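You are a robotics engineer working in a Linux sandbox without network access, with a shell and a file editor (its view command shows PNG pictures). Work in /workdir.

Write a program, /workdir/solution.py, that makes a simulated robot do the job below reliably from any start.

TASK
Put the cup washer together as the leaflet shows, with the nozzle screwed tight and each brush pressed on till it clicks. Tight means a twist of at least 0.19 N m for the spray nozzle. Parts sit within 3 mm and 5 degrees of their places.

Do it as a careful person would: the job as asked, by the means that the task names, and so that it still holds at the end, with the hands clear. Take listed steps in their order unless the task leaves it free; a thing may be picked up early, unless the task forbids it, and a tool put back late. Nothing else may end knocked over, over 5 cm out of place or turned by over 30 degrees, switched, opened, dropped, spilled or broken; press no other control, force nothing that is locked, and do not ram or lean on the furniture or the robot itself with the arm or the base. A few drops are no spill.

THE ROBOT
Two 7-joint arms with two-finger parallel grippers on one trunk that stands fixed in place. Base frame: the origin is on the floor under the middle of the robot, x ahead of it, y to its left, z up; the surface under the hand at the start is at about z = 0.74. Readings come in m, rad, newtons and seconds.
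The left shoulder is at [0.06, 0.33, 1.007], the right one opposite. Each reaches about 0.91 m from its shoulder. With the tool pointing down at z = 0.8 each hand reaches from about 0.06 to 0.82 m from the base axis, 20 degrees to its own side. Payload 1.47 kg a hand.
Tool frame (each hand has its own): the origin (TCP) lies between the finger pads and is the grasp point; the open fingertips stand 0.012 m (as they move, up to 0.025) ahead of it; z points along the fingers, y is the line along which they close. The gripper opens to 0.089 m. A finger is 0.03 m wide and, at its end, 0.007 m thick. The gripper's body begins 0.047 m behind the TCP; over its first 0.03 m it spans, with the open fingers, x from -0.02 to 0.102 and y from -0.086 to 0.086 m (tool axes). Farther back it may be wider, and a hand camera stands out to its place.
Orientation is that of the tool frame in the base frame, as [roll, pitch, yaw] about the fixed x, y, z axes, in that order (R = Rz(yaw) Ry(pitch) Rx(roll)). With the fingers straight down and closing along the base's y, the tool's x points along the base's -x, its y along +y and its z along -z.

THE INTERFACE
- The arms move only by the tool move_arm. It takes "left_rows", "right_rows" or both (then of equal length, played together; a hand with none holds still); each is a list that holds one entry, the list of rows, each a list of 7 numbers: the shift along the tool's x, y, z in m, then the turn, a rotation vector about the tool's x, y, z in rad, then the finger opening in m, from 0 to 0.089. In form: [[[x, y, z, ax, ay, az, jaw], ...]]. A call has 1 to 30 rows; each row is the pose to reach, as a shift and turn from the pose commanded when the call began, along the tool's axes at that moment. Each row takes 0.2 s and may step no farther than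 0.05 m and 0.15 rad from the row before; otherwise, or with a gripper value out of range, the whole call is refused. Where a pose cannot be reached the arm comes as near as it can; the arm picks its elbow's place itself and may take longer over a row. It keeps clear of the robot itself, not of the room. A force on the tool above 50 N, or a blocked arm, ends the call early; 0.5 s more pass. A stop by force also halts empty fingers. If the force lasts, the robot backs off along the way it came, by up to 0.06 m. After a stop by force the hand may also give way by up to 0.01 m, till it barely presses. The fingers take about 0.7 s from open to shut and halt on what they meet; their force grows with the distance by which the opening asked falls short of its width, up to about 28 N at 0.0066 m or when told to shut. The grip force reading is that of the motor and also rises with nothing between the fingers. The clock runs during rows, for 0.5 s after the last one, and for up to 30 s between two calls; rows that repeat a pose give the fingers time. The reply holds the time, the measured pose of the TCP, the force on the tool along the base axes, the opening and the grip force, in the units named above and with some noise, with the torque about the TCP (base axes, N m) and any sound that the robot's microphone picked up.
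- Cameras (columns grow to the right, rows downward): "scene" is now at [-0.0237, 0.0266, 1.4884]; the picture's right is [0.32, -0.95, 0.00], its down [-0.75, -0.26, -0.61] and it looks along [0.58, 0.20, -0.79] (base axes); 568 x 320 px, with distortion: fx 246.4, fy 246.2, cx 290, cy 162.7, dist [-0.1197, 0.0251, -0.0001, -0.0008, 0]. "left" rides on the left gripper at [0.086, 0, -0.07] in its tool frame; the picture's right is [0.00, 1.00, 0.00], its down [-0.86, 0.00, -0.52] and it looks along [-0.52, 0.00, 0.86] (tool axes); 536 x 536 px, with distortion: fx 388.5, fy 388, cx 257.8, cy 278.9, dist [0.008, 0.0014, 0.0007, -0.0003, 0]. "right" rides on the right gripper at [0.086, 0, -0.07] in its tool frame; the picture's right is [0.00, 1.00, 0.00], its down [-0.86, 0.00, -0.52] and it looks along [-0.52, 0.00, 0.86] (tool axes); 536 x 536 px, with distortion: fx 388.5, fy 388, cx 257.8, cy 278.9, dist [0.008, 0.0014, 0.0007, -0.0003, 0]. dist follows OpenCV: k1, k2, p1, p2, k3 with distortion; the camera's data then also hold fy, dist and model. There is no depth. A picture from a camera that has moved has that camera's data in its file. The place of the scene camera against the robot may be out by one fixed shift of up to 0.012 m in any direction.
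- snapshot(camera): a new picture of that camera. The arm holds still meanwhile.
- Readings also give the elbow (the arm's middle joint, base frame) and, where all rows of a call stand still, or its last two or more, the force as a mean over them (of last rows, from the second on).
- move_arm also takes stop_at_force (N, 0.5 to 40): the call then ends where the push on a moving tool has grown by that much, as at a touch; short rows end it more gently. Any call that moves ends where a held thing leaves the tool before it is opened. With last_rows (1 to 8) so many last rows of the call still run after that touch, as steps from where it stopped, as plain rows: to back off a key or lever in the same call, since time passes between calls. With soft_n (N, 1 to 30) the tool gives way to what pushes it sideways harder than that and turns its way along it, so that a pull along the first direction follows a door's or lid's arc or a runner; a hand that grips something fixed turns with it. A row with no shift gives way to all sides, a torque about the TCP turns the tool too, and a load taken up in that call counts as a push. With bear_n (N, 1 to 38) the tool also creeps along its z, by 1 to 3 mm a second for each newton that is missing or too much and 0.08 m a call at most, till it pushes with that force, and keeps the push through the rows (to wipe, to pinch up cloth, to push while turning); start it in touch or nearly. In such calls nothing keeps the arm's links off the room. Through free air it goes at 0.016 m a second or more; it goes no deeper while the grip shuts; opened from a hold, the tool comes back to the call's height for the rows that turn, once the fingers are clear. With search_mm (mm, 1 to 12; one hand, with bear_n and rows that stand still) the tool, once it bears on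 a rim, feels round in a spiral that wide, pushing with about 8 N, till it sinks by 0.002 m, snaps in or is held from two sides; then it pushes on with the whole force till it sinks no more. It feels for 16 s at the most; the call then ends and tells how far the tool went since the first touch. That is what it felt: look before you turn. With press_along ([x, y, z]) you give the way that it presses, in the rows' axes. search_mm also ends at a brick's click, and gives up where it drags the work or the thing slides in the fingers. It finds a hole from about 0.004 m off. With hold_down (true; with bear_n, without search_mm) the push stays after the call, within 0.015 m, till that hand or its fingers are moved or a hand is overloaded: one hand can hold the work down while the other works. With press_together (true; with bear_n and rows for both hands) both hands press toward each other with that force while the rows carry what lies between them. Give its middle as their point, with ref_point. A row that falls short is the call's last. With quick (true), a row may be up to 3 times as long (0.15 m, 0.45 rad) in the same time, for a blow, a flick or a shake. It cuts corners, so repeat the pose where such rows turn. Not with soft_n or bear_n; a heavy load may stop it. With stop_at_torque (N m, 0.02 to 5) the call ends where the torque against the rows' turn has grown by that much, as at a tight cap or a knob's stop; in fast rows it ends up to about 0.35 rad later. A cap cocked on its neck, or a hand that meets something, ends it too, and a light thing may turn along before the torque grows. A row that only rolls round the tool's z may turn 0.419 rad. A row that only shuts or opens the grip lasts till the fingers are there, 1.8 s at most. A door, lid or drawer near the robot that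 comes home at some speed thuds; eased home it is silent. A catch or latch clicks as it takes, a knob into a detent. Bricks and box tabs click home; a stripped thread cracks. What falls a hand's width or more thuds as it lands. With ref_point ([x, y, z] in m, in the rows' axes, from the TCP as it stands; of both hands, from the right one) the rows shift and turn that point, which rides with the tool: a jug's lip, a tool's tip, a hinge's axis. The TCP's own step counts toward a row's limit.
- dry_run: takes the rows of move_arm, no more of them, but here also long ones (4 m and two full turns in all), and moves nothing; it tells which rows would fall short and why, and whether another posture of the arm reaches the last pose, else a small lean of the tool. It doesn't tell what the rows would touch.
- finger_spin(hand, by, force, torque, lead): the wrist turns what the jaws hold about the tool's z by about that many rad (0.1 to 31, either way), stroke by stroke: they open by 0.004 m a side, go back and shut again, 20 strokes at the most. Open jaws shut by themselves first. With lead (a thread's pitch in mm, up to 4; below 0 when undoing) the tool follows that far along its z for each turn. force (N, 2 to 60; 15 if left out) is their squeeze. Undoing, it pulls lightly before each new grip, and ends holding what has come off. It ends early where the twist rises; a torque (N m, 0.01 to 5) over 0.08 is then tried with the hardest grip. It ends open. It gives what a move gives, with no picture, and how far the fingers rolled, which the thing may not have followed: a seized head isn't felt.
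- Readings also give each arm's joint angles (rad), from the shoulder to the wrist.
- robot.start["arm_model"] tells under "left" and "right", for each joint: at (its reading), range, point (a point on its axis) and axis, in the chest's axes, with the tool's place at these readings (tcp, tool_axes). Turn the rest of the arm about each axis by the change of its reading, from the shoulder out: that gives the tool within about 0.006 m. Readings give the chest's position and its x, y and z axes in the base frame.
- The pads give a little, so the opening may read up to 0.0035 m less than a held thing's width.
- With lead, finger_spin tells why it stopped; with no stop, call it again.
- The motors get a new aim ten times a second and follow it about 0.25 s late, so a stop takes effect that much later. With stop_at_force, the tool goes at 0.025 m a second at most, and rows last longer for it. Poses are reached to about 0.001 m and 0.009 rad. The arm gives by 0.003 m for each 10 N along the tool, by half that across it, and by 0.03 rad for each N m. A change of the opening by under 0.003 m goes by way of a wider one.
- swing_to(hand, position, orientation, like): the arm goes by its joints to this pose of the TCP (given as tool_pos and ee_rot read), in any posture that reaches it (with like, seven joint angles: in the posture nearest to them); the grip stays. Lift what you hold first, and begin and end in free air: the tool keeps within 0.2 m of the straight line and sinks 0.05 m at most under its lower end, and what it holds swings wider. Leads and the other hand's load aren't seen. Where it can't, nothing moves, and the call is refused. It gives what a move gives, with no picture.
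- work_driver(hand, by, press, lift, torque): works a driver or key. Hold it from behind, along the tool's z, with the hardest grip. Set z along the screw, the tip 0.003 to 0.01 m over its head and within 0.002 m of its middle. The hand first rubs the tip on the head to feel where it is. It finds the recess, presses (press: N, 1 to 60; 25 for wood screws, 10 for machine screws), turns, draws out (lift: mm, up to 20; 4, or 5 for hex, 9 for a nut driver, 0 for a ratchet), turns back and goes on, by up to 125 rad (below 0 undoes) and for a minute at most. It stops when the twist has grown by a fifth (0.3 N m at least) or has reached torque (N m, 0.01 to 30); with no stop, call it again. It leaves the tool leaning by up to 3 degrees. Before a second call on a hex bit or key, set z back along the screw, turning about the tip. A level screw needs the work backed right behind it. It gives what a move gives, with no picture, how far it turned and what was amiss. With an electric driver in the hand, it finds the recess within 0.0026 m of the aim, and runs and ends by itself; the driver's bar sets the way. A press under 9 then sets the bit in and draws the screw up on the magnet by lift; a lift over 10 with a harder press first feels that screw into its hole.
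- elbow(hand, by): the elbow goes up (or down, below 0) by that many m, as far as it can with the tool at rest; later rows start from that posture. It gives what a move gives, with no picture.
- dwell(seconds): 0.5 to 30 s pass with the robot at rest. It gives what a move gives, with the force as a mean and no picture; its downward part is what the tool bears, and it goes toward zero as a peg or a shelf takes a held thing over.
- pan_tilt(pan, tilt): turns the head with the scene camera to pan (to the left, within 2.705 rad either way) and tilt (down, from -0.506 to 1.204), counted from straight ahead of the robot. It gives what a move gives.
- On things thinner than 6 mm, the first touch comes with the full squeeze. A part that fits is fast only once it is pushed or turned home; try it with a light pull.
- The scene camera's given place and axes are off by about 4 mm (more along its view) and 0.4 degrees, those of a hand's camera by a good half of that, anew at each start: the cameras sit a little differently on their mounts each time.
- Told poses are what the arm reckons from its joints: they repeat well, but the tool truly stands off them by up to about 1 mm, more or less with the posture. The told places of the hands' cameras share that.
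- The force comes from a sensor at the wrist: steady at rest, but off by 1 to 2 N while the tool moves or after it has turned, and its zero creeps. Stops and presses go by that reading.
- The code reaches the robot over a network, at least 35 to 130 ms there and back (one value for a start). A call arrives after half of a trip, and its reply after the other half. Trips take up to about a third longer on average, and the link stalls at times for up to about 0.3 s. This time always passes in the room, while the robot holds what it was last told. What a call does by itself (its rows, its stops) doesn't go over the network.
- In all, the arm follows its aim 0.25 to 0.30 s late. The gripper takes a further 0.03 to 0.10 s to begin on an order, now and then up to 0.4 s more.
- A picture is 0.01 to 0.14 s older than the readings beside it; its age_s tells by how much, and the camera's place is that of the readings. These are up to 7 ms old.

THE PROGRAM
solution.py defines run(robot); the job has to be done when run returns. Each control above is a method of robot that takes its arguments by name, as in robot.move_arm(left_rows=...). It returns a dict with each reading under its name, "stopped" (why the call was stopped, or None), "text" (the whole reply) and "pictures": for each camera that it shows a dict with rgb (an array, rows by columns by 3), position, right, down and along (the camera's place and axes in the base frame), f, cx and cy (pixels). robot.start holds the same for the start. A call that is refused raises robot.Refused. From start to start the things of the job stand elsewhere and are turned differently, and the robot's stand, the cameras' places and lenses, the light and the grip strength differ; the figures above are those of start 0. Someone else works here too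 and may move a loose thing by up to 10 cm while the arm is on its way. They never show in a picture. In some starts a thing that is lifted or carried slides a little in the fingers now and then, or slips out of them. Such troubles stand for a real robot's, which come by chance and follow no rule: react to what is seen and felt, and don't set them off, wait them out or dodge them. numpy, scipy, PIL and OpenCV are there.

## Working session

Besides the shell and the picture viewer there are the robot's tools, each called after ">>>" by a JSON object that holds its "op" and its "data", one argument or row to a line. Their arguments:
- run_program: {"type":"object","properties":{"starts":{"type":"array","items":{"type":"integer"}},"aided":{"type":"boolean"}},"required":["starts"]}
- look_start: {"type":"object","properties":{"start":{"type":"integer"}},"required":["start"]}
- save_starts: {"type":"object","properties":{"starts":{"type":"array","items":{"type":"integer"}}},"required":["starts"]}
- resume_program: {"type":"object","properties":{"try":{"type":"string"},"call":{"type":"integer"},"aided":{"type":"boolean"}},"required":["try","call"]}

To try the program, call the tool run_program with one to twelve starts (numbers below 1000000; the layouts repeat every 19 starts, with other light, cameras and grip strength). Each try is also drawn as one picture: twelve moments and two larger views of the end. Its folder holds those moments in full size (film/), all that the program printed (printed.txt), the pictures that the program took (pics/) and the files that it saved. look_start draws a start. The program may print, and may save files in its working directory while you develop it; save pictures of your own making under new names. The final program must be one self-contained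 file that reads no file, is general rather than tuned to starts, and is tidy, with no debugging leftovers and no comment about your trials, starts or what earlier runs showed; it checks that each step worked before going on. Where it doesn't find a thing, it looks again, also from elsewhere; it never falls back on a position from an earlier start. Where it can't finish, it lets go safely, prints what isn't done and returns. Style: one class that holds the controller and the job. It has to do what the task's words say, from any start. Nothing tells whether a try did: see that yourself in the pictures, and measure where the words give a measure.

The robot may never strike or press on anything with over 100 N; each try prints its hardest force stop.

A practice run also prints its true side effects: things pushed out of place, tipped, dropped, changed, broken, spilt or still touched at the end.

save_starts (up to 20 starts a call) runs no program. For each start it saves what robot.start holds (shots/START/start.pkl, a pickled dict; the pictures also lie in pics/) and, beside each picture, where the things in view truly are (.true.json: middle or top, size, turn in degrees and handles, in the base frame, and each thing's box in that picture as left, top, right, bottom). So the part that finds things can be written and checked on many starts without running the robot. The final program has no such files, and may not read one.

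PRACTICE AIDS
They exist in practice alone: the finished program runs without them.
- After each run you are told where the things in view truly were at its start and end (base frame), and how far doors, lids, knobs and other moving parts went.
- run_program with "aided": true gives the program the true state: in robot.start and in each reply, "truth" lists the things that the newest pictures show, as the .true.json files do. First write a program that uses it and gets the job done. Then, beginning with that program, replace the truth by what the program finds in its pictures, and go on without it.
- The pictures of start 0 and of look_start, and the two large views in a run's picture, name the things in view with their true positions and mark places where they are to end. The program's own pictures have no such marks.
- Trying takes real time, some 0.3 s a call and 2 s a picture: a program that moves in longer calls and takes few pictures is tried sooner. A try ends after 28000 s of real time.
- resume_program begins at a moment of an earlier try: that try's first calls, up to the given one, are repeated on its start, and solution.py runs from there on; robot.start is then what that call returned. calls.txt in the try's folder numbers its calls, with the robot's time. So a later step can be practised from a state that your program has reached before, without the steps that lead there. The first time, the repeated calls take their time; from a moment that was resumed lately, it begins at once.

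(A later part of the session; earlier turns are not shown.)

```bash
cd /workdir && cat src/motion.py; cat src/dev.py; cat tmp/exp5.py; cat tmp/t39.py
```

```text
    def __init__(self, robot):
        self.robot, self.state = robot, robot.start
        self.jaw = {"left": OPEN, "right": OPEN}
        self.clicked = False
        self.mount, self.cast = np.zeros(6), 0.0
        self.plate = self.rest = self.load = None
        self.room, self.decoys, self.wall = [], [], SHOULDER["left"][1] + 0.17
        self.parts = [SimpleNamespace(shape=shape, frame=None, seat=None, hold=None, source=None, done=False, tries=0)
                      for shape in (STRAINER, STAR, NOZZLE, TALL_BRUSH, SHORT_BRUSH, SHORT_BRUSH)]

    # ------------------------------------------------------------------ moving

    def call(self, control, **arguments):
        """Use a control of the robot; note clicks, and raise if the held part is gone."""
        self.state = getattr(self.robot, control)(**arguments)
        self.clicked |= any("snap" in line or "click" in line
                            for line in self.state["text"].splitlines() if line.startswith("heard"))
        if self.load and self.width() < 0.6 * self.load.shape.width:
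            part, self.load = self.load, None
            fallen = joined(self.tool(), part.hold)
            part.frame = pose([*fallen.p[:2], TABLE + self.support(fallen.p)])
            raise RuntimeError(f"the {part.shape.name} slipped out of the fingers")
        return self.state

    def tool(self, hand="left"):
        axes = Rotation.from_euler("xyz", self.state[f"{hand}_ee_rot"]).as_matrix()
        return pose(self.state[f"{hand}_tool_pos"], axes)

    def width(self):
        return self.state["left_gripper_width"]

    def posture(self, hand="left"):
        """The tool's pose unpacked, with its heading counted as far round as the last joint has turned."""
        tool, roll = self.tool(hand), self.state[f"{hand}_joint angles"][6]
        return unpacked(tool, bearing(tool.p, hand) + (roll if hand == "left" else -roll))

    def follow(self, way, step, hand="left", **options):
        """Run along a line of unpacked poses; tell whether the tool got to its end."""
        legs = np.diff(way, axis=0)
        effort = np.maximum(np.linalg.norm(legs[:, :3], axis=1) / step, np.linalg.norm(legs[:, 3:], axis=1) / 0.13)
        effort = np.r_[0, np.cumsum(effort + 1e-6)]
        stations = np.r_[np.linspace(0, effort[-1], int(np.ceil(effort[-1])) + 1)[1:], effort[-1]]
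        goals = [packed(values) for values in np.stack([np.interp(stations, effort, c) for c in way.T], 1)]
        calls = np.ceil(len(goals) / (30 if np.linalg.norm(way[-1, 3:] - way[0, 3:]) < 2.6 else 20))
        for batch in np.array_split(goals, calls):
            back = inverse(self.tool(hand))
            rows = [[*row.p, *Rotation.from_matrix(row.R).as_rotvec(), self.jaw[hand]]
                    for row in (joined(back, goal) for goal in batch)]
            reply = self.call("move_arm", **{f"{hand}_rows": [np.array(rows).tolist()]}, **options)
            if reply["stopped"] and "left the tool" not in reply["stopped"]:
                return False
            if np.linalg.norm(self.tool(hand).p - batch[-1].p) > 0.015:
                return False
        return True

    def move(self, goal, step=0.02, **options):
        """Go straight to a pose nearby."""
        start = self.posture()
        return self.follow(np.array([start, unpacked(goal, start[3])]), step, **options)

    def rise(self, height, step=0.02):
        goal = raised(self.tool(), height)
        if not any(self.move(goal, step) for _ in range(3)):
            raise RuntimeError("the hand could not rise")

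    def stay(self, rows=1, **options):
        return self.call("move_arm", left_rows=[[[0, 0, 0, 0, 0, 0, self.jaw["left"]]] * rows], **options)

    def set_jaw(self, opening):
        if opening != self.jaw["left"]:
            self.jaw["left"] = opening
            self.stay()

    def arm(self, joints):
        """The left arm at these joint angles: the tool's pose, and each joint's place and axis."""
        model = self.robot.start["arm_model"]["left"]
        frame, places, axes = pose(self.robot.start["chest position"]), [], []
        for angle, point, axis in zip(joints - np.array(model["at"]), model["point"], np.array(model["axis"])):
            places.append(placed(frame, point))
            axes.append(frame.R @ axis)
            frame = joined(frame, pose(point - turn(angle * axis) @ point, turn(angle * axis)))
        return joined(frame, pose(model["tcp"], np.transpose(model["tool_axes"]))), np.array(places), np.array(axes)

    def solve(self, joints, goal, rounds=2, first=0):
        """The least change of the joints, from the given first one on, that takes the tool to goal."""
        joints = np.array(joints, float)
        for _ in range(rounds):
            tool, places, axes = self.arm(joints)
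            miss = np.r_[goal.p - tool.p, 0.3 * Rotation.from_matrix(goal.R @ tool.R.T).as_rotvec()]
            slopes = np.c_[np.cross(axes, tool.p - places), 0.3 * axes][first:]
            change = slopes @ np.linalg.solve(slopes.T @ slopes + 1e-5 * np.eye(6), miss)
            joints[first:] += change / max(1.0, 3 * np.abs(change).max())
        return joints

    def swivelled(self, offset=0.0):
        """Joint angles for the tool's present pose, with the shoulder turned by offset from where the elbow is up."""
        tool, joints = self.tool(), self.state["left_joint angles"]
        upright = -bearing(tool.p - 0.2467 * tool.R[:, 2])
        return self.solve([upright + offset, joints[1], -offset, joints[3], *wrist(tool)], tool, 12, 1)

    def swing(self, joints):
        """Bring the arm into this posture with the tool at rest, in steps so that the tool does not stray."""
        now, position, orientation = (self.state[f"left_{name}"] for name in ("joint angles", "tool_pos", "ee_rot"))
        for like in np.linspace(now, joints, 2 + int(abs(joints[0] - now[0]) / 0.5))[1:]:
            try:
                self.call("swing_to", hand="left", position=list(position), orientation=list(orientation),
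                          like=like.tolist())
            except self.robot.Refused:
                self.call("elbow", hand="left", by=0.02)

    def place_elbow(self, ahead, play):
        """Swivel the elbow so that it keeps off the wall along the poses ahead; tell whether it will.

        The arm is left as it is if that will do, unless its upper arm is twisted by more than play.
        """
        now, options = np.array(self.state["left_joint angles"]), []
        for offset in (None, 0, 0.3, -0.3, 0.6, -0.6, 0.9, -0.9)[int(abs(now[2]) > play):]:
            joints = start = now if offset is None else self.swivelled(offset)
            if np.linalg.norm(self.arm(start)[0].p - self.tool().p) < 0.01:
                farthest = -np.inf
                for tool in ahead:
                    joints = self.solve(joints, tool)
                    farthest = max(farthest, self.arm(joints)[1][3, 1])
                options.append((max(farthest + ELBOW_ROOM - self.wall, 0), start))
                if not options[-1][0]:
                    break
        excess, joints = min(options, key=lambda option: option[0], default=(0, now))
        if np.abs(joints - now).max() > 0.1:
            self.swing(joints)
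        return not excess

    def settle_elbow(self, play=0.15):
        """Make the arm ready for work straight below and above the tool."""
        self.place_elbow([raised(self.tool(), height) for height in (0, -0.04, -0.08, -0.03, 0.02)], play)

    def sweep(self, way):
        """Follow a way through free air, in pieces if the elbow cannot keep off the wall in one."""
        if not self.place_elbow([packed(values) for values in way[::2]], 1.2) and len(way) > 6:
            return self.sweep(way[:len(way) // 2 + 1]) and self.sweep(way[len(way) // 2:])
        return self.follow(way, 0.025)

    # ------------------------------------------------------------------ keeping clear of things

    def obstacles(self, skip=None):
        """Rounded blocks on the table: x, y, yaw, half length, half width, corner radius, top, and backward lean."""
        def box(frame, x, length, width, corner, top):
            return [*placed(frame, [x, 0, 0])[:2], yaw_of(frame), length, width, corner, frame.p[2] + top, 0]

        rows = [[0, 0, 0, 2, 2, 0, TABLE - MARGIN, 0]] + self.room
        if self.plate:
            rows += [box(self.plate, 0.088, 0.1475, 0.0576, 0, DECK), box(self.plate, 0.088, 0.014, 0.085, 0, 0.009),
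                     box(self.plate, 0, 0, 0, 0.005, POST_TOP), box(self.plate, 0.146, 0.058, 0, 0.006, PEG_TOP)]
            rows += [box(pose(self.plate.p, yaw=k * np.pi / 6), 0.05, 0.003, 0.013, 0, 0.033) for k in range(12)]
        if self.rest:
            rows += [box(self.rest, 0, 0.125, 0.03, 0, DECK), box(self.rest, 0, 0.088, 0, 0.006, PEG_TOP)]
        for part in self.parts:
            if part.frame and part is not skip and part is not self.load:
                shape = part.shape
                foot = pose(middle(part.frame, shape) - shape.height / 2 * UP)
                rows += [box(foot, 0, 0, 0, shape.radius, shape.brim), box(foot, 0, 0, 0, 0.0125, shape.height)]
        return np.array(rows)

    def body(self, opening):
        """The hand and its load as rounded level discs: centre in the tool's frame, flat radius, round radius."""
        half, tip = opening / 2, fingertip(opening)
        side = np.array(
            [(x, half + 0.0036, tip - z, 0, 0.004) for x in (-0.0115, -0.004, 0.004, 0.0115) for z in (0.004, 0.011)]
            + [(x, half + 0.006, tip - 0.022, 0, 0.0075) for x in (-0.008, 0.008)]
            + [(x, half + 0.01, -0.01, 0, 0.012) for x in (-0.006, 0.006)]
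            + [(0, half + 0.024, -0.04, 0, 0.018), (0, half + 0.022, -0.065, 0, 0.02), (0, 0.028, -0.11, 0, 0.04),
               (0.087, 0.008, -0.062, 0, 0.016), (0.055, 0.008, -0.062, 0, 0.016), (0.08, 0.005, -0.09, 0, 0.022),
               (0, 0, -0.15, 0, 0.045), (0, 0, -0.2, 0, 0.05), (0, 0, -0.26, 0, 0.055)])
        bulk = self.load and self.load.shape.bulk
        load = [[*placed(self.load.hold, bulk[0] * UP), *bulk[1:]]] if bulk else []
        return np.vstack([side, side * [1, -1, 1, 1, 1]] + load)

    @staticmethod
    def gaps(tool, body, obstacles, lifts=(0.0,)):
        """The free distance to each obstacle, for the tool raised by each of the lifts."""
        x, y, yaw, length, width, corner, top, lean = obstacles.T
        centres = placed(tool, body[:, :3]) + np.asarray(lifts)[:, None, None] * UP
        ahead, left = centres[..., :1] - x - lean * (centres[..., 2:] - TABLE), centres[..., 1:2] - y
        along, across = ahead * np.cos(yaw) + left * np.sin(yaw), left * np.cos(yaw) - ahead * np.sin(yaw)
        aside = outside(np.abs(along) - length, np.abs(across) - width) - corner - body[:, 3:4]
        return (outside(aside, centres[..., 2:] - top) - body[:, 4:]).min(1)

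    def clearance(self):
        return self.gaps(self.tool(), self.body(self.width()), self.obstacles()).min()

    def best(self, goals, opening, headroom=0.0, prefer=None, skip=None, room=0.004):
        """Of these tool poses, one in reach that leaves the hand room and takes little effort; None if there is none.

        The pose itself may graze things; raised by headroom, it has to keep the distance room from them.
        Poses near the wrist's flip are left out, and the heading prefer is favoured.
        """
        body, obstacles = self.body(opening), self.obstacles(skip)
        prefer = self.posture()[3] if prefer is None else prefer

        def cost(goal):
            heading = unpacked(goal, bearing(goal.p))[3]
            farthest = max(stretch(goal), stretch(raised(goal, headroom)))
            if abs(heading - bearing(goal.p)) > ROLL_LIMIT or farthest > REACH:
                return np.inf
            gaps, above = self.gaps(goal, body, obstacles, (0, headroom))
            twist, bend, roll = np.abs(wrist(goal))
            if min(gaps) < 0 or min(above) < room or twist > 1.2 or bend < 0.2 or roll > 2.85:
                return np.inf
            crowding = 4000 * max(0.022 - min(gaps), 0) ** 2 + 300 * max(0.003 - min(gaps), 0)
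            crowding += 1000 * np.sum(np.maximum(0.022 - gaps, 0) ** 2)
            effort = getattr(goal, "effort", 2 * tilt_of(goal)) + max(twist - 0.6, 0) + 2 * max(0.4 - bend, 0)
            return crowding + effort + 0.1 * abs(heading - prefer)

        costs = [cost(goal) for goal in goals]
        return goals[int(np.argmin(costs))] if min(costs, default=np.inf) < np.inf else None

    def choose(self, *arguments, **options):
        """The best pose, where the work cannot go on without one."""
        goal = self.best(*arguments, **options)
        if not goal:
            raise RuntimeError("the hand has no room or reach for the place")
        return goal

    def route(self, goal, turning, detour):
        """The way to goal, lifted just enough to clear everything, and its cost.

        It bends away from the wall by detour, and the hand turns between the two given shares of it.
        """
        first, last = self.posture(), unpacked(goal, bearing(goal.p))
        shares = np.linspace(0, 1, 41)
        way = first + (last - first) * np.stack([shares] * 3 + [ramp(shares, *turning)] * 4, 1)
        way[:, 1] -= detour * ramp(np.abs(shares - 0.5), 0.5, 0.2)
        body, obstacles, lifts = self.body(self.width()), self.obstacles(), np.arange(0, 0.36, 0.012)
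        ends = [(end, self.gaps(end, body, obstacles)[0]) for end in (self.tool(), goal)]
        needed = np.zeros(len(way))
        for i in range(1, len(way) - 1):
            tool = packed(way[i])
            margin = np.minimum(MARGIN, np.min([gaps + 0.3 * apart(tool, end) for end, gaps in ends], 0)) - 0.002
            clear = (self.gaps(tool, body, obstacles, lifts) >= margin).all(1)
            needed[i] = lifts[np.argmax(clear)] if clear.any() else 1.0
        along = np.r_[0, np.cumsum(np.linalg.norm(np.diff(way[:, [0, 1, 3]], axis=0) * [1, 1, 0.05], axis=1))]
        way[1:-1, 2] += (needed - np.maximum(np.abs(along[1:-1, None] - along) - 0.015, 0)).max(1)
        overreach = max(0, max(stretch(packed(values)) for values in way) - REACH - 0.005)
        return way, way[:, 2].max() + 10 * overreach + 0.02 * (turning != (0, 1))

    def travel(self, goal):
        """Go to a pose in free air by a clear way."""
        for detour in (0, 0.06, 0.12):
            routes = [self.route(goal, turning, detour) for turning in ((0, 1), (0, 0.3), (0.3, 0.7), (0.7, 1))]
            way, cost = min(routes, key=lambda route: route[1])
            if cost < 1.45:
                break
        else:
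            raise RuntimeError("there is no clear way for the hand")
        if not self.sweep(way):
            raise RuntimeError(f"the arm fell short on its way ({self.state['stopped'] or 'out of reach'})")
        if self.clearance() > 0.008:
            self.settle_elbow(1.2 if self.load else 0.35)

    @staticmethod
    def viewpoints(point, distance, heading):
        """Tool poses for a picture of a point; those from this far, with the camera toward heading, take least."""
        outward, goals = np.cross(attitude(bearing(point))[:, 0], UP), []
        for swing, farther in product(np.radians(np.arange(-180, 180, 20)), (0, 0.05, 0.11)):
            for lean, tilt in np.radians([(0, 0), (10, 0), (20, 0), (30, 0), (0, -20)]):
                axes = turn(lean * outward) @ attitude(heading + swing, tilt)
                goals.append(pose(point - axes @ (CAMERA + (distance + farther) * SIGHT), axes))
                goals[-1].effort = 2 * (lean - tilt) + 0.4 * abs(swing) + 8 * farther
        return goals

    def look_at(self, point, distance, heading):
        self.travel(self.choose(self.viewpoints(point, distance, heading), self.width(), prefer=heading, room=0.015))
        return self.snapshot()


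class Dev(CupWasher):
    def __init__(s, robot):
        super().__init__(robot); s.k=0; s.out=open('log.txt','w'); s.truth=robot.start.get('truth',[]); s.elb=9; s.tag='survey'; s.notes=[]
    def log(s,*a): print('%6.1f'%s.state['time_s'],*a,file=s.out,flush=True)
    def call(s,control,**k):
        try: return super().call(control,**k)
        finally:
            ex=[l[:170] for l in s.state['text'].split('\n') if not l.startswith(('time_s','left_','right_','chest','head','stops so far','hardest')) and 'joints allow' not in l and 'changed by as much' not in l]
            s.j5=max(getattr(s,'j5',0),abs(s.state['left_joint angles'][4])*bool(s.room))
            if s.room: s.elb=min(s.elb,s.room[0][1]-1-s.state['left_elbow'][1])
            if ex: s.log('  !',control,ex,np.round(s.tool().p,4),'w',s.width(),'tq',s.state['left_torque'][2])
            for l in ex:
                if 'leant' in l or 'blocked' in l or 'out of reach' in l: s.notes.append('%.0f %s'%(s.state['time_s'],l[:70]))
    def swing(s,j):
        a=np.round(s.state['left_joint angles'],2); super().swing(j); s.log('   swing',a,'->',np.round(j,2),'got',np.round(s.state['left_joint angles'],2),'elbow %.3f'%(s.wall-s.state['left_elbow'][1])); s.sw=getattr(s,'sw',0)+1
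    def snapshot(s):
        import json,sys
        o=s.robot.snapshot(camera='left'); p=o['pictures']['left']; s.truth=o.get('truth',[]); s.k+=1
        tag=s.tag+'_'+sys._getframe(1).f_code.co_name
        cv2.imwrite(f'd{s.k:03d}_{tag}.png',p['rgb'][:,:,::-1])
        d={k:(np.asarray(v).tolist()) for k,v in p.items() if k!='rgb'}
        d.update(truth=s.truth,tool=s.state['left_tool_pos'],rot=s.state['left_ee_rot'],width=s.width(),mount=s.mount.tolist(),cast=s.cast,plate=s.plate and [*s.plate.p,yaw_of(s.plate)],hold=s.load and [s.load.hold.p.tolist(),s.load.hold.R.tolist()])
        json.dump(d,open(f'd{s.k:03d}_{tag}.json','w'))
        s.log('  pic',s.k,tag,np.round(s.tool().p,3),'hd %.0f tilt %.0f'%(np.degrees(s.posture()[3]),np.degrees(tilt_of(s.tool()))),'J3 %.2f'%s.state['left_joint angles'][2])
        return s.view_of(p,s.tool(),s.width())
    def cmp(s,what,part,f):
        if f is None: return s.log(what,part.shape.name,None)
        c=placed(f,[0,0,part.shape.height/2]); T=[t for t in s.truth if t['name'].endswith(part.shape.name)]
        t=min(T,key=lambda t:np.linalg.norm(t['centre']-c)) if T else None
        s.log(what,part.shape.name,np.round(f.p,4),'yaw %.1f tilt %.1f q %.2f s %.2f'%(np.degrees(yaw_of(f)),np.degrees(tilt_of(f)),getattr(f,'quality',-1),getattr(f,'score',-1)),t and ('err',np.round((c-t['centre'])*1000,1),t['yaw'],t['tilt']))
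    def inspect(s,part):
        r=super().inspect(part); s.cmp('inspect %.4f done=%s'%(r,part.done),part,part.frame); return r
    def spot(s,part,views):
        super().spot(part,views); s.cmp('spot',part,part.frame)
    def held(s):
        if s.load.shape in BRUSHES and 'DEVPIC': s.snapshot()
        f=super().held(); s.cmp('held',s.load,f); return f
    def size_up(s,part):
        super().size_up(part); a=part.frame.R[:,2]; s.cmp('SIZED T%.0f H%.0f'%(np.degrees(np.arccos(a[2])),np.degrees(np.arctan2(a[1],a[0]))),part,part.frame); s.notes.append('T%.0f'%np.degrees(np.arccos(a[2])))
    def release(s):
        if s.load:
            f=joined(s.tool(),s.load.hold); s.log('   release',s.load.shape.name,np.round(middle(f,s.load.shape)-s.plate.p,4),'T%.0f'%np.degrees(np.arccos(f.R[2,2])),'tool hd %.0f tilt %.0f'%(np.degrees(s.posture()[3]),np.degrees(np.arcsin(s.tool().R[2,0]))),'F',s.state['left_force'],'J',s.state['left_joint angles'])
        super().release()
    def take(s,part,grip,*a):
        s.cmp('take',part,part.frame); s.log('   grip hd %.0f tilt %.0f gap %.3f effort %.1f'%(np.degrees(yaw_of(grip)),np.degrees(np.arcsin(grip.R[2,0])),s.gaps(grip,s.body(s.jaw['left']),s.obstacles(part)).min(),getattr(grip,'effort',0)))
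        super().take(part,grip,*a); s.log('   took',np.round(part.source.p-grip.p,4),'w',s.width(),'g',s.state['left_grip_force'])
    def insert(s,part,entry):
        t=s.state['time_s']; super().insert(part,entry); f=joined(s.tool(),part.hold); s.log('inserted',part.shape.name,np.round((f.p-part.seat.p)*1000,1),'tool',np.round((f.p-part.seat.p)*[1,1,0]@s.tool().R*1000,1)[:2],'F',s.state['left_force'])
    def rise(s,h,step=0.02):
        if h==0.005: s.notes.append('peck '+s.tag); s.log('   peck',np.round((joined(s.tool(),s.load.hold).p-s.load.seat.p)*1000,1))
        super().rise(h,step)
    def fit_rest(s,views,reaches):
        f=super().fit_rest(views,reaches); s.log('   rest',len(views),np.round(f.p[:2],4),'%.1f q%.2f'%(np.degrees(yaw_of(f)),f.quality),[p.frame is not None for p in s.parts[3:]]); return f
    def calibrate(s,views):
        super().calibrate(views); s.log('plate',np.round(s.plate.p,4),'%.2f q%.2f'%(np.degrees(yaw_of(s.plate)),s.plate.quality),'mount',np.round(s.mount*1000,1),'wall %.3f'%(s.room[0][1]-1-s.plate.p[1]),'leaflet','%.3f'%min([r[0]-r[3]-s.plate.p[0] for r in s.room[1:]],default=9))
    def measure(s,view,shape,frame,slack):
        f=super().measure(view,shape,frame,slack); s.log('     meas',np.round((f.p-frame.p)*1000,1),'q%.2f'%f.quality); return f
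    def move(s,goal,step=0.02,**k):
        r=super().move(goal,step,**k)
        if k and s.load and s.load.seat: s.log('   push',np.round((joined(s.tool(),s.load.hold).p-s.load.seat.p)*1000,1),s.state['left_force'])
        return r
    def follow(s,way,step,hand='left',**k):
        if len(way)>10: s.log('   travel',np.round(way[-1,:3],3),'top %.3f'%way[:,2].max(),'hd %.0f'%np.degrees(way[-1,3]))
        r=super().follow(way,step,hand,**k)
        if len(way)>3: s.log('     elbow %.3f'%(s.wall-s.state['left_elbow'][1]),np.round(s.state['left_joint angles'],2))
        return r
    def persist(s,step,*a):
        if a: s.tag=a[0].shape.name.split()[0]
        s.log('STEP',step.__name__,s.tag); return super().persist(step,*a)
    def let_go(s):
        s.log('SETBACK'); super().let_go()


def run(robot):
    d=Dev(robot); d.run(); print('elbow %.3f J5 %.2f t %.0f pics %d'%(d.elb,d.j5,d.state['time_s'],d.k),'swings',d.sw,'star pecks',d.notes.count('peck star'),[n for n in d.notes if 'peck star' not in n][:14])


class Exp(Dev):
    dropped=()
    def sweep(s,way):
        part=s.load
        if part and part.shape in (STRAINER,STAR) and part.shape.name not in s.dropped:
            s.dropped+=(part.shape.name,)
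            rng=np.random.default_rng(int(abs(s.plate.p[0])*1e7)%100000+len(s.dropped))
            d=np.linalg.norm(way[:,:2]-s.plate.p[:2],axis=1); want=rng.uniform(0.005,0.11); k=max(2,int(np.argmin(abs(d-want))))
            s.follow(way[:k+1],0.025)
            print('DROP',part.shape.name,'%.3f %.3f'%(d[k],way[k,2])); s.log('DROP')
            s.robot.move_arm(left_rows=[[[0,0,0,0,0,0,0.04]]*4])
            s.robot.move_arm(left_rows=[[[0,0,0,0,0,0,0.0]]])
            s.stay()
        return super().sweep(way)
    def press_on(s,part): pass
    def screw_on(s,part): pass


_run=run
def run(robot):
    global Dev
    Dev=Exp; _run(robot)
from vt import *
import re,time
from multiprocessing import Pool
jobs=[]
for s,name in [(0,'strainer'),(3,'strainer'),(7,'strainer'),(11,'strainer'),(16,'strainer'),(18,'star'),(15,'star'),(4,'strainer')]:
    r=f'/workdir/runs/022_start{s}'; L=open(r+'/log.txt').read().split('DROP')[-1]
    P=re.findall(r'pic (\d+) (\w+)',L)
    for k,n in P[:6 if s not in (15,4) else 3]: jobs.append((s,name,'%s/d%03d_%s.png'%(r,int(k),n)))
def one(j):
    s,name,f=j; w=neww(); v=lv(w,f); t=tr(v,name); sh=STRAINER if name=='strainer' else STAR
    if not t: return f'{s} {f[-26:]} unseen'
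    c=np.array(t['centre']); t0=time.time(); g=w.leaning(v,sh,c+[0.05,-0.03,0]); dt=time.time()-t0
    m=w.measure(v,sh,g,np.array(sh.slack)*[1,1,3,4,4,1]); D=lambda f:'%s T%.0f'%(np.round((middle(f,sh)-c)*1000).astype(int),np.degrees(tilt_of(f)))
    return f'{s} {f[-26:]} d%.2f true {t["tilt"]} seek {D(g)} s%.2f fit {D(m)} q%.2f %.1fs'%(np.linalg.norm(v.place-c),g.score,m.quality,dt)
for r in Pool(2).map(one,jobs): print(r)
```

```bash
cd /workdir && cat src/vision.py; cat tmp/vt.py; cat tmp/ed.py; cat build.py
```

```text
    # ------------------------------------------------------------------ pictures

    def snapshot(self):
        picture = self.robot.snapshot(camera="left")["pictures"]["left"]
        return self.view_of(picture, self.tool(), self.width())

    def view_of(self, picture, tool, opening):
        """Bundle a hand camera's picture with its geometry and the area that the fingers cover."""
        u, _, v = np.linalg.svd(np.array([picture["right"], picture["down"], picture["along"]], float))
        view = SimpleNamespace(
            rgb=cv2.GaussianBlur(np.float32(picture["rgb"]), (0, 0), 0.7), looks={}, tool=tool,
            place=np.array(picture["position"], float), axes=u @ v, dist=picture.get("dist", [0.0] * 5),
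            focal=np.array([picture["f"], picture.get("fy", picture["f"])]),
            centre=np.array([picture["cx"], picture["cy"]]))
        half, tip = opening / 2, fingertip(opening)
        finger = [block([-0.0155, 0.0155], [half, half + 0.0075], [tip, tip - 0.02]),
                  block([-0.0155, 0.0155], [half, half + 0.0125], [tip - 0.016, tip - 0.06]),
                  np.r_[block([-0.016, 0.016], [half, half + 0.02], [tip - 0.042]),
                        block([-0.02, 0.02], [min(half, 0.012), half + 0.04], [-0.05])]]
        view.fingers = self.shadow(view, [placed(tool, part * [1, side, 1]) for part in finger for side in (1, -1)])
        return view

    def camera(self, view, mount=None):
        """The camera's place and axes, corrected for how it sits on its mount."""
        mount = self.mount if mount is None else mount
        return view.place + view.tool.R @ mount[:3], view.axes @ turn(view.tool.R @ mount[3:]).T

    def project(self, view, points, mount=None):
        place, axes = self.camera(view, mount)
        local = (np.asarray(points) - place) @ axes.T
        flat = np.clip(local[..., :2] / np.maximum(local[..., 2:], 1e-3), -6, 6)
        x, y = flat[..., 0], flat[..., 1]
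        k1, k2, p1, p2, k3 = view.dist
        square = np.minimum(x * x + y * y, 1.5)
        gain = 1 + square * (k1 + square * (k2 + square * k3)) + 2 * (p1 * y + p2 * x)
        return np.stack([x * gain + p2 * square, y * gain + p1 * square], -1) * view.focal + view.centre

    def shadow(self, view, solids):
        """The pixels that these convex solids cover."""
        mask = np.zeros(view.rgb.shape[:2], np.float32)
        for solid in solids:
            cv2.fillConvexPoly(mask, cv2.convexHull(np.int32(np.round(16 * self.project(view, solid)))), 1, shift=4)
        return mask

    @staticmethod
    def sample(image, pixels, outside=0.0):
        return map_coordinates(image, [pixels[..., 1], pixels[..., 0]], order=1, cval=outside)

    def balance(self, view):
        """Take the light's colour cast from the green table top."""
        red, green, blue = np.log(view.rgb + 6).transpose(2, 0, 1)
        table = (green - (red + blue) / 2 > 0.08) & (np.abs(red - blue) < 0.5) & (green > np.log(50))
        if table.sum() > 2000:
            self.cast = float(np.median((red - blue)[table])) / 2

    def look(self, view, name):
        """A feature picture that is high on one kind of surface."""
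        if name not in view.looks:
            red, green, blue = np.log(view.rgb + 6).transpose(2, 0, 1)
            red, blue = red - green - self.cast, blue - green + self.cast
            lit = ramp(view.rgb.max(2), 12, 30)
            grey, spot = view.rgb.mean(2), np.ones((17, 17))
            neutral = ramp(np.abs(red - blue), 0.3, 0.18) * ramp(red + blue, 0.3, 0.15)
            view.looks[name] = np.float32({
                "table": lambda: ramp(red + blue, -0.06, -0.14) * ramp(np.abs(red - blue), 0.36, 0.24) * lit,
                "pale": lambda: ramp(red + blue, -0.17, -0.05) * neutral * ramp(grey, 40, 90),
                "light": lambda: grey,
                "dark": lambda: -np.log(view.rgb[..., :2].mean(2) + 6),
                "bright": lambda: (view.rgb @ [1, -0.8, 1]) / 150,
                "wood": lambda: ramp(red, 0.0, 0.13) * ramp(red, 0.5, 0.35) * ramp(blue, 0.0, -0.1) * lit,
                "grain": lambda: (view.rgb @ [1.5, -1, 0]) / 100,
                "red": lambda: ramp(red, 0.1, 0.5) * ramp(blue + 0.5 * red, -0.2, 0.05) * lit,
                "brass": lambda: ramp(red - blue, 0.25, 0.75) * ramp(blue + 0.5 * red, 0.0, -0.2) * lit,
                "blue": lambda: ramp(blue - red, 0.25, 0.7) * lit,
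                "dots": lambda: ramp(cv2.morphologyEx(np.log(grey + 6), cv2.MORPH_BLACKHAT, spot), 0.1, 0.8),
            }[name]())
        return view.looks[name]

    # ------------------------------------------------------------------ fitting shapes to pictures

    def outline(self, view, shape, frame, covers):
        """Points of the shape's visible outline in its own frame, and their outward normals in the picture."""
        points, onward = [], []
        for solid in shape.solids:
            hull = cv2.convexHull(np.float32(self.project(view, placed(frame, solid))), returnPoints=False)[:, 0]
            corners = solid[np.r_[hull, hull[0]]]
            along = np.r_[0, np.cumsum(np.linalg.norm(np.diff(corners, axis=0), axis=1))]
            stations = np.arange(0, along[-1] - 1e-4, 0.001)
            points.append(np.stack([np.interp(stations, along, c) for c in corners.T], 1))
            onward.append(np.stack([np.interp(stations + 1e-4, along, c) for c in corners.T], 1))
        points, onward = np.vstack(points), np.vstack(onward)
        pixels = self.project(view, placed(frame, points))
        tangents = self.project(view, placed(frame, onward)) - pixels
        normals = tangents[:, ::-1] * [1, -1] / (np.linalg.norm(tangents, axis=1, keepdims=True) + 1e-9)
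        hidden = view.fingers + self.shadow(view, [placed(frame, s) for s in shape.hides] + list(covers))
        seen = sum(self.sample(hidden, pixels + k * normals, 1.0) for k in (-3, 0, 3)) < 0.5
        seen &= points[:, 2] >= shape.sill
        if shape.look != "dots":
            silhouette = self.shadow(view, [placed(frame, s) for s in shape.solids])
            seen &= self.sample(silhouette, pixels + 2.5 * normals) < 0.5
        return points[seen], pixels[seen], normals[seen]

    def edges(self, view, shape, frame, covers, reach):
        """Search the picture along the outline's normals, up to reach pixels to either side."""
        points, pixels, normals = self.outline(view, shape, frame, covers)
        steps = np.arange(-reach - 4, reach + 4.1, 0.25)
        profiles = self.sample(self.look(view, shape.look), pixels[:, None] + steps[:, None] * normals[:, None])
        if shape.look == "dots":
            response = gaussian_filter1d(profiles, 6, axis=1) - 1.4 * gaussian_filter1d(profiles, 24, axis=1) / 2
        else:
            response = -16 * gaussian_filter1d(profiles, 4, axis=1, order=1)
        best = np.argmax(response * ramp(np.abs(steps), 2.5 * reach, 0.5 * reach) * (np.abs(steps) <= reach), axis=1)
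        strength = ramp(response[np.arange(len(best)), best], 0.08, 0.4)
        bleed = 0.5 if shape.look in ("red", "brass", "blue") else 0.0
        return points, normals, pixels + (steps[best, None] - bleed) * normals, strength

    def fit(self, views, shape, frame, slack, covers=(), reaches=(12, 7, 4, 3, 3), calibrate=False, extra=()):
        """Refine a pose, within its slack (three shifts, three turns); also tell what share of the outline fits.

        Pairs of a view and a further shape in the same frame may be given as extra.
        """
        sights = [(view, shape) for view in views] + list(extra)
        scale = np.r_[slack, np.repeat([0.002, 0.004], 3) * calibrate]
        mount, change = self.mount, np.zeros(12)

        def guess(values):
            values = values * scale
            return pose(frame.p + values[:3], turn(values[3:6]) @ frame.R), mount + values[6:]

        def misses(values):
            moved, seat = guess(values)
            return np.concatenate([((self.project(view, placed(moved, points), seat) - found) * normals).sum(1)
                                   for (view, _), (points, normals, found, _) in zip(sights, marks)])

        for reach in reaches:
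            moved, self.mount = guess(change)
            marks = [self.edges(*sight, moved, covers, reach) for sight in sights]
            strength = np.concatenate([mark[3] for mark in marks])
            for _ in range(4):
                miss = misses(change)
                slopes = np.stack([(misses(change + 0.01 * e) - miss) * 100 if s else 0 * miss
                                   for e, s in zip(np.eye(12), scale)], 1)
                weighted = slopes.T * 0.3 * strength / (1 + (4 * miss / reach) ** 2)
                change = change - np.linalg.solve(weighted @ slopes + np.eye(12), weighted @ miss + change)
        moved, self.mount = guess(change)
        moved.quality = float(np.sum(strength * (np.abs(misses(change)) < 1.5)) / max(len(strength), 25))
        return moved
import sys,glob,json,pickle,os; sys.path.insert(0,'/workdir/tmp')
from mont import *
exec(open('/workdir/tmp/lib.py').read())
np.set_printoptions(precision=2,suppress=True,linewidth=170)
RUNS=sorted(glob.glob('/workdir/runs/009*')+glob.glob('/workdir/runs/010*'))
def neww():
    return CupWasher(SimpleNamespace(start=None))
def lv(w,fn):
    d=json.load(open(fn[:-4]+'.json')); d['rgb']=cv2.imread(fn)[:,:,::-1]
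    if 'mount' in d and not getattr(w,'keep',0):
        w.mount=np.array(d['mount']); w.cast=d['cast']
        if d['plate']: w.plate=pose(d['plate'][:3],yaw=d['plate'][3])
    v=w.view_of(d,pose(d['tool'],Rotation.from_euler('xyz',d['rot']).as_matrix()),d['width']); v.d=d; v.fn=fn; return v
def vs(w,r,tag): return [lv(w,f) for f in sorted(glob.glob(f'{r}/d*_{tag}.png'))]
def tr(v,name,near=None):
    c=[t for t in v.d['truth'] if name in t['name']]
    if near is not None: c.sort(key=lambda t:np.linalg.norm(np.array(t['centre'][:2])-near[:2]))
    return c[0] if c else None
def draw(w,v,shape,frame,covers=(),half=None,k=2,look=False):
    pts,n,found,st=w.edges(v,shape,frame,covers,3); px=w.project(v,placed(frame,pts))
    im=np.uint8(255*(v.rgb[:,:,::-1]/255)**0.7) if not look else cv2.cvtColor(np.uint8(np.clip(w.look(v,shape.look),0,1)*200),cv2.COLOR_GRAY2BGR)
    o=np.zeros(2) if half is None else np.round(w.project(v,frame.p+[0,0,0.008]))-half
    sz=536 if half is None else 2*half
    im=cv2.warpAffine(np.ascontiguousarray(im),np.array([[k,0,-o[0]*k],[0,k,-o[1]*k]],float),(int(sz*k),int(sz*k)),flags=cv2.INTER_CUBIC)
    for p,f,s in zip(px,found,st):
        cv2.circle(im,tuple(np.int32((p-o)*k*16)),10,(0,255,0),-1,cv2.LINE_AA,4)
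        if s>0.3: cv2.circle(im,tuple(np.int32((f-o)*k*16)),10,(255,0,255),-1,cv2.LINE_AA,4)
    return im
def show(r,ks,cols=4,scale=0.7):
    f=[glob.glob(f'{r}/d%03d_*.png'%k)[0] for k in ks]
    mont([cv2.imread(x)[::-1,::-1] for x in f],cols,'/workdir/tmp/a.png',scale,[x.split('/')[-1] for x in f])
def sub(fn,a,b):
    fn='/workdir/src/'+fn+'.py'
    s=open(fn).read(); assert s.count(a)==1,(fn,a,s.count(a)); open(fn,'w').write(s.replace(a,b))
def method(fn,name,new):
    """replace a whole method"""
    import re
    fn='/workdir/src/'+fn+'.py'; s=open(fn).read()
    m=re.search(r'^(    @staticmethod\n)?    def '+name+r'\(.*?(?=^    def |^    @|^    # ---|\Z)',s,re.S|re.M); assert m,name
    open(fn,'w').write(s[:m.start()]+new+('\n' if m.end()<len(s) and new else '')+s[m.end():])
import sys
r=lambda n:open(f'/workdir/src/{n}.py').read()
body=r('head')+'\n\nclass CupWasher:\n    """The arm\'s controller, the vision and the job."""\n\n'+r('motion')+r('vision')+r('find')+r('job')
open('/workdir/tmp/lib.py','w').write(body)
open('/workdir/solution.py','w').write(body+(r('dev') if 'dev' in sys.argv else '\n\ndef run(robot):\n    CupWasher(robot).run()\n'))
for i,l in enumerate(body.split('\n')):
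    if len(l)>120: print('long',i+1,len(l),l.strip()[:60])
print(len(body.split('\n')),'lines')
```

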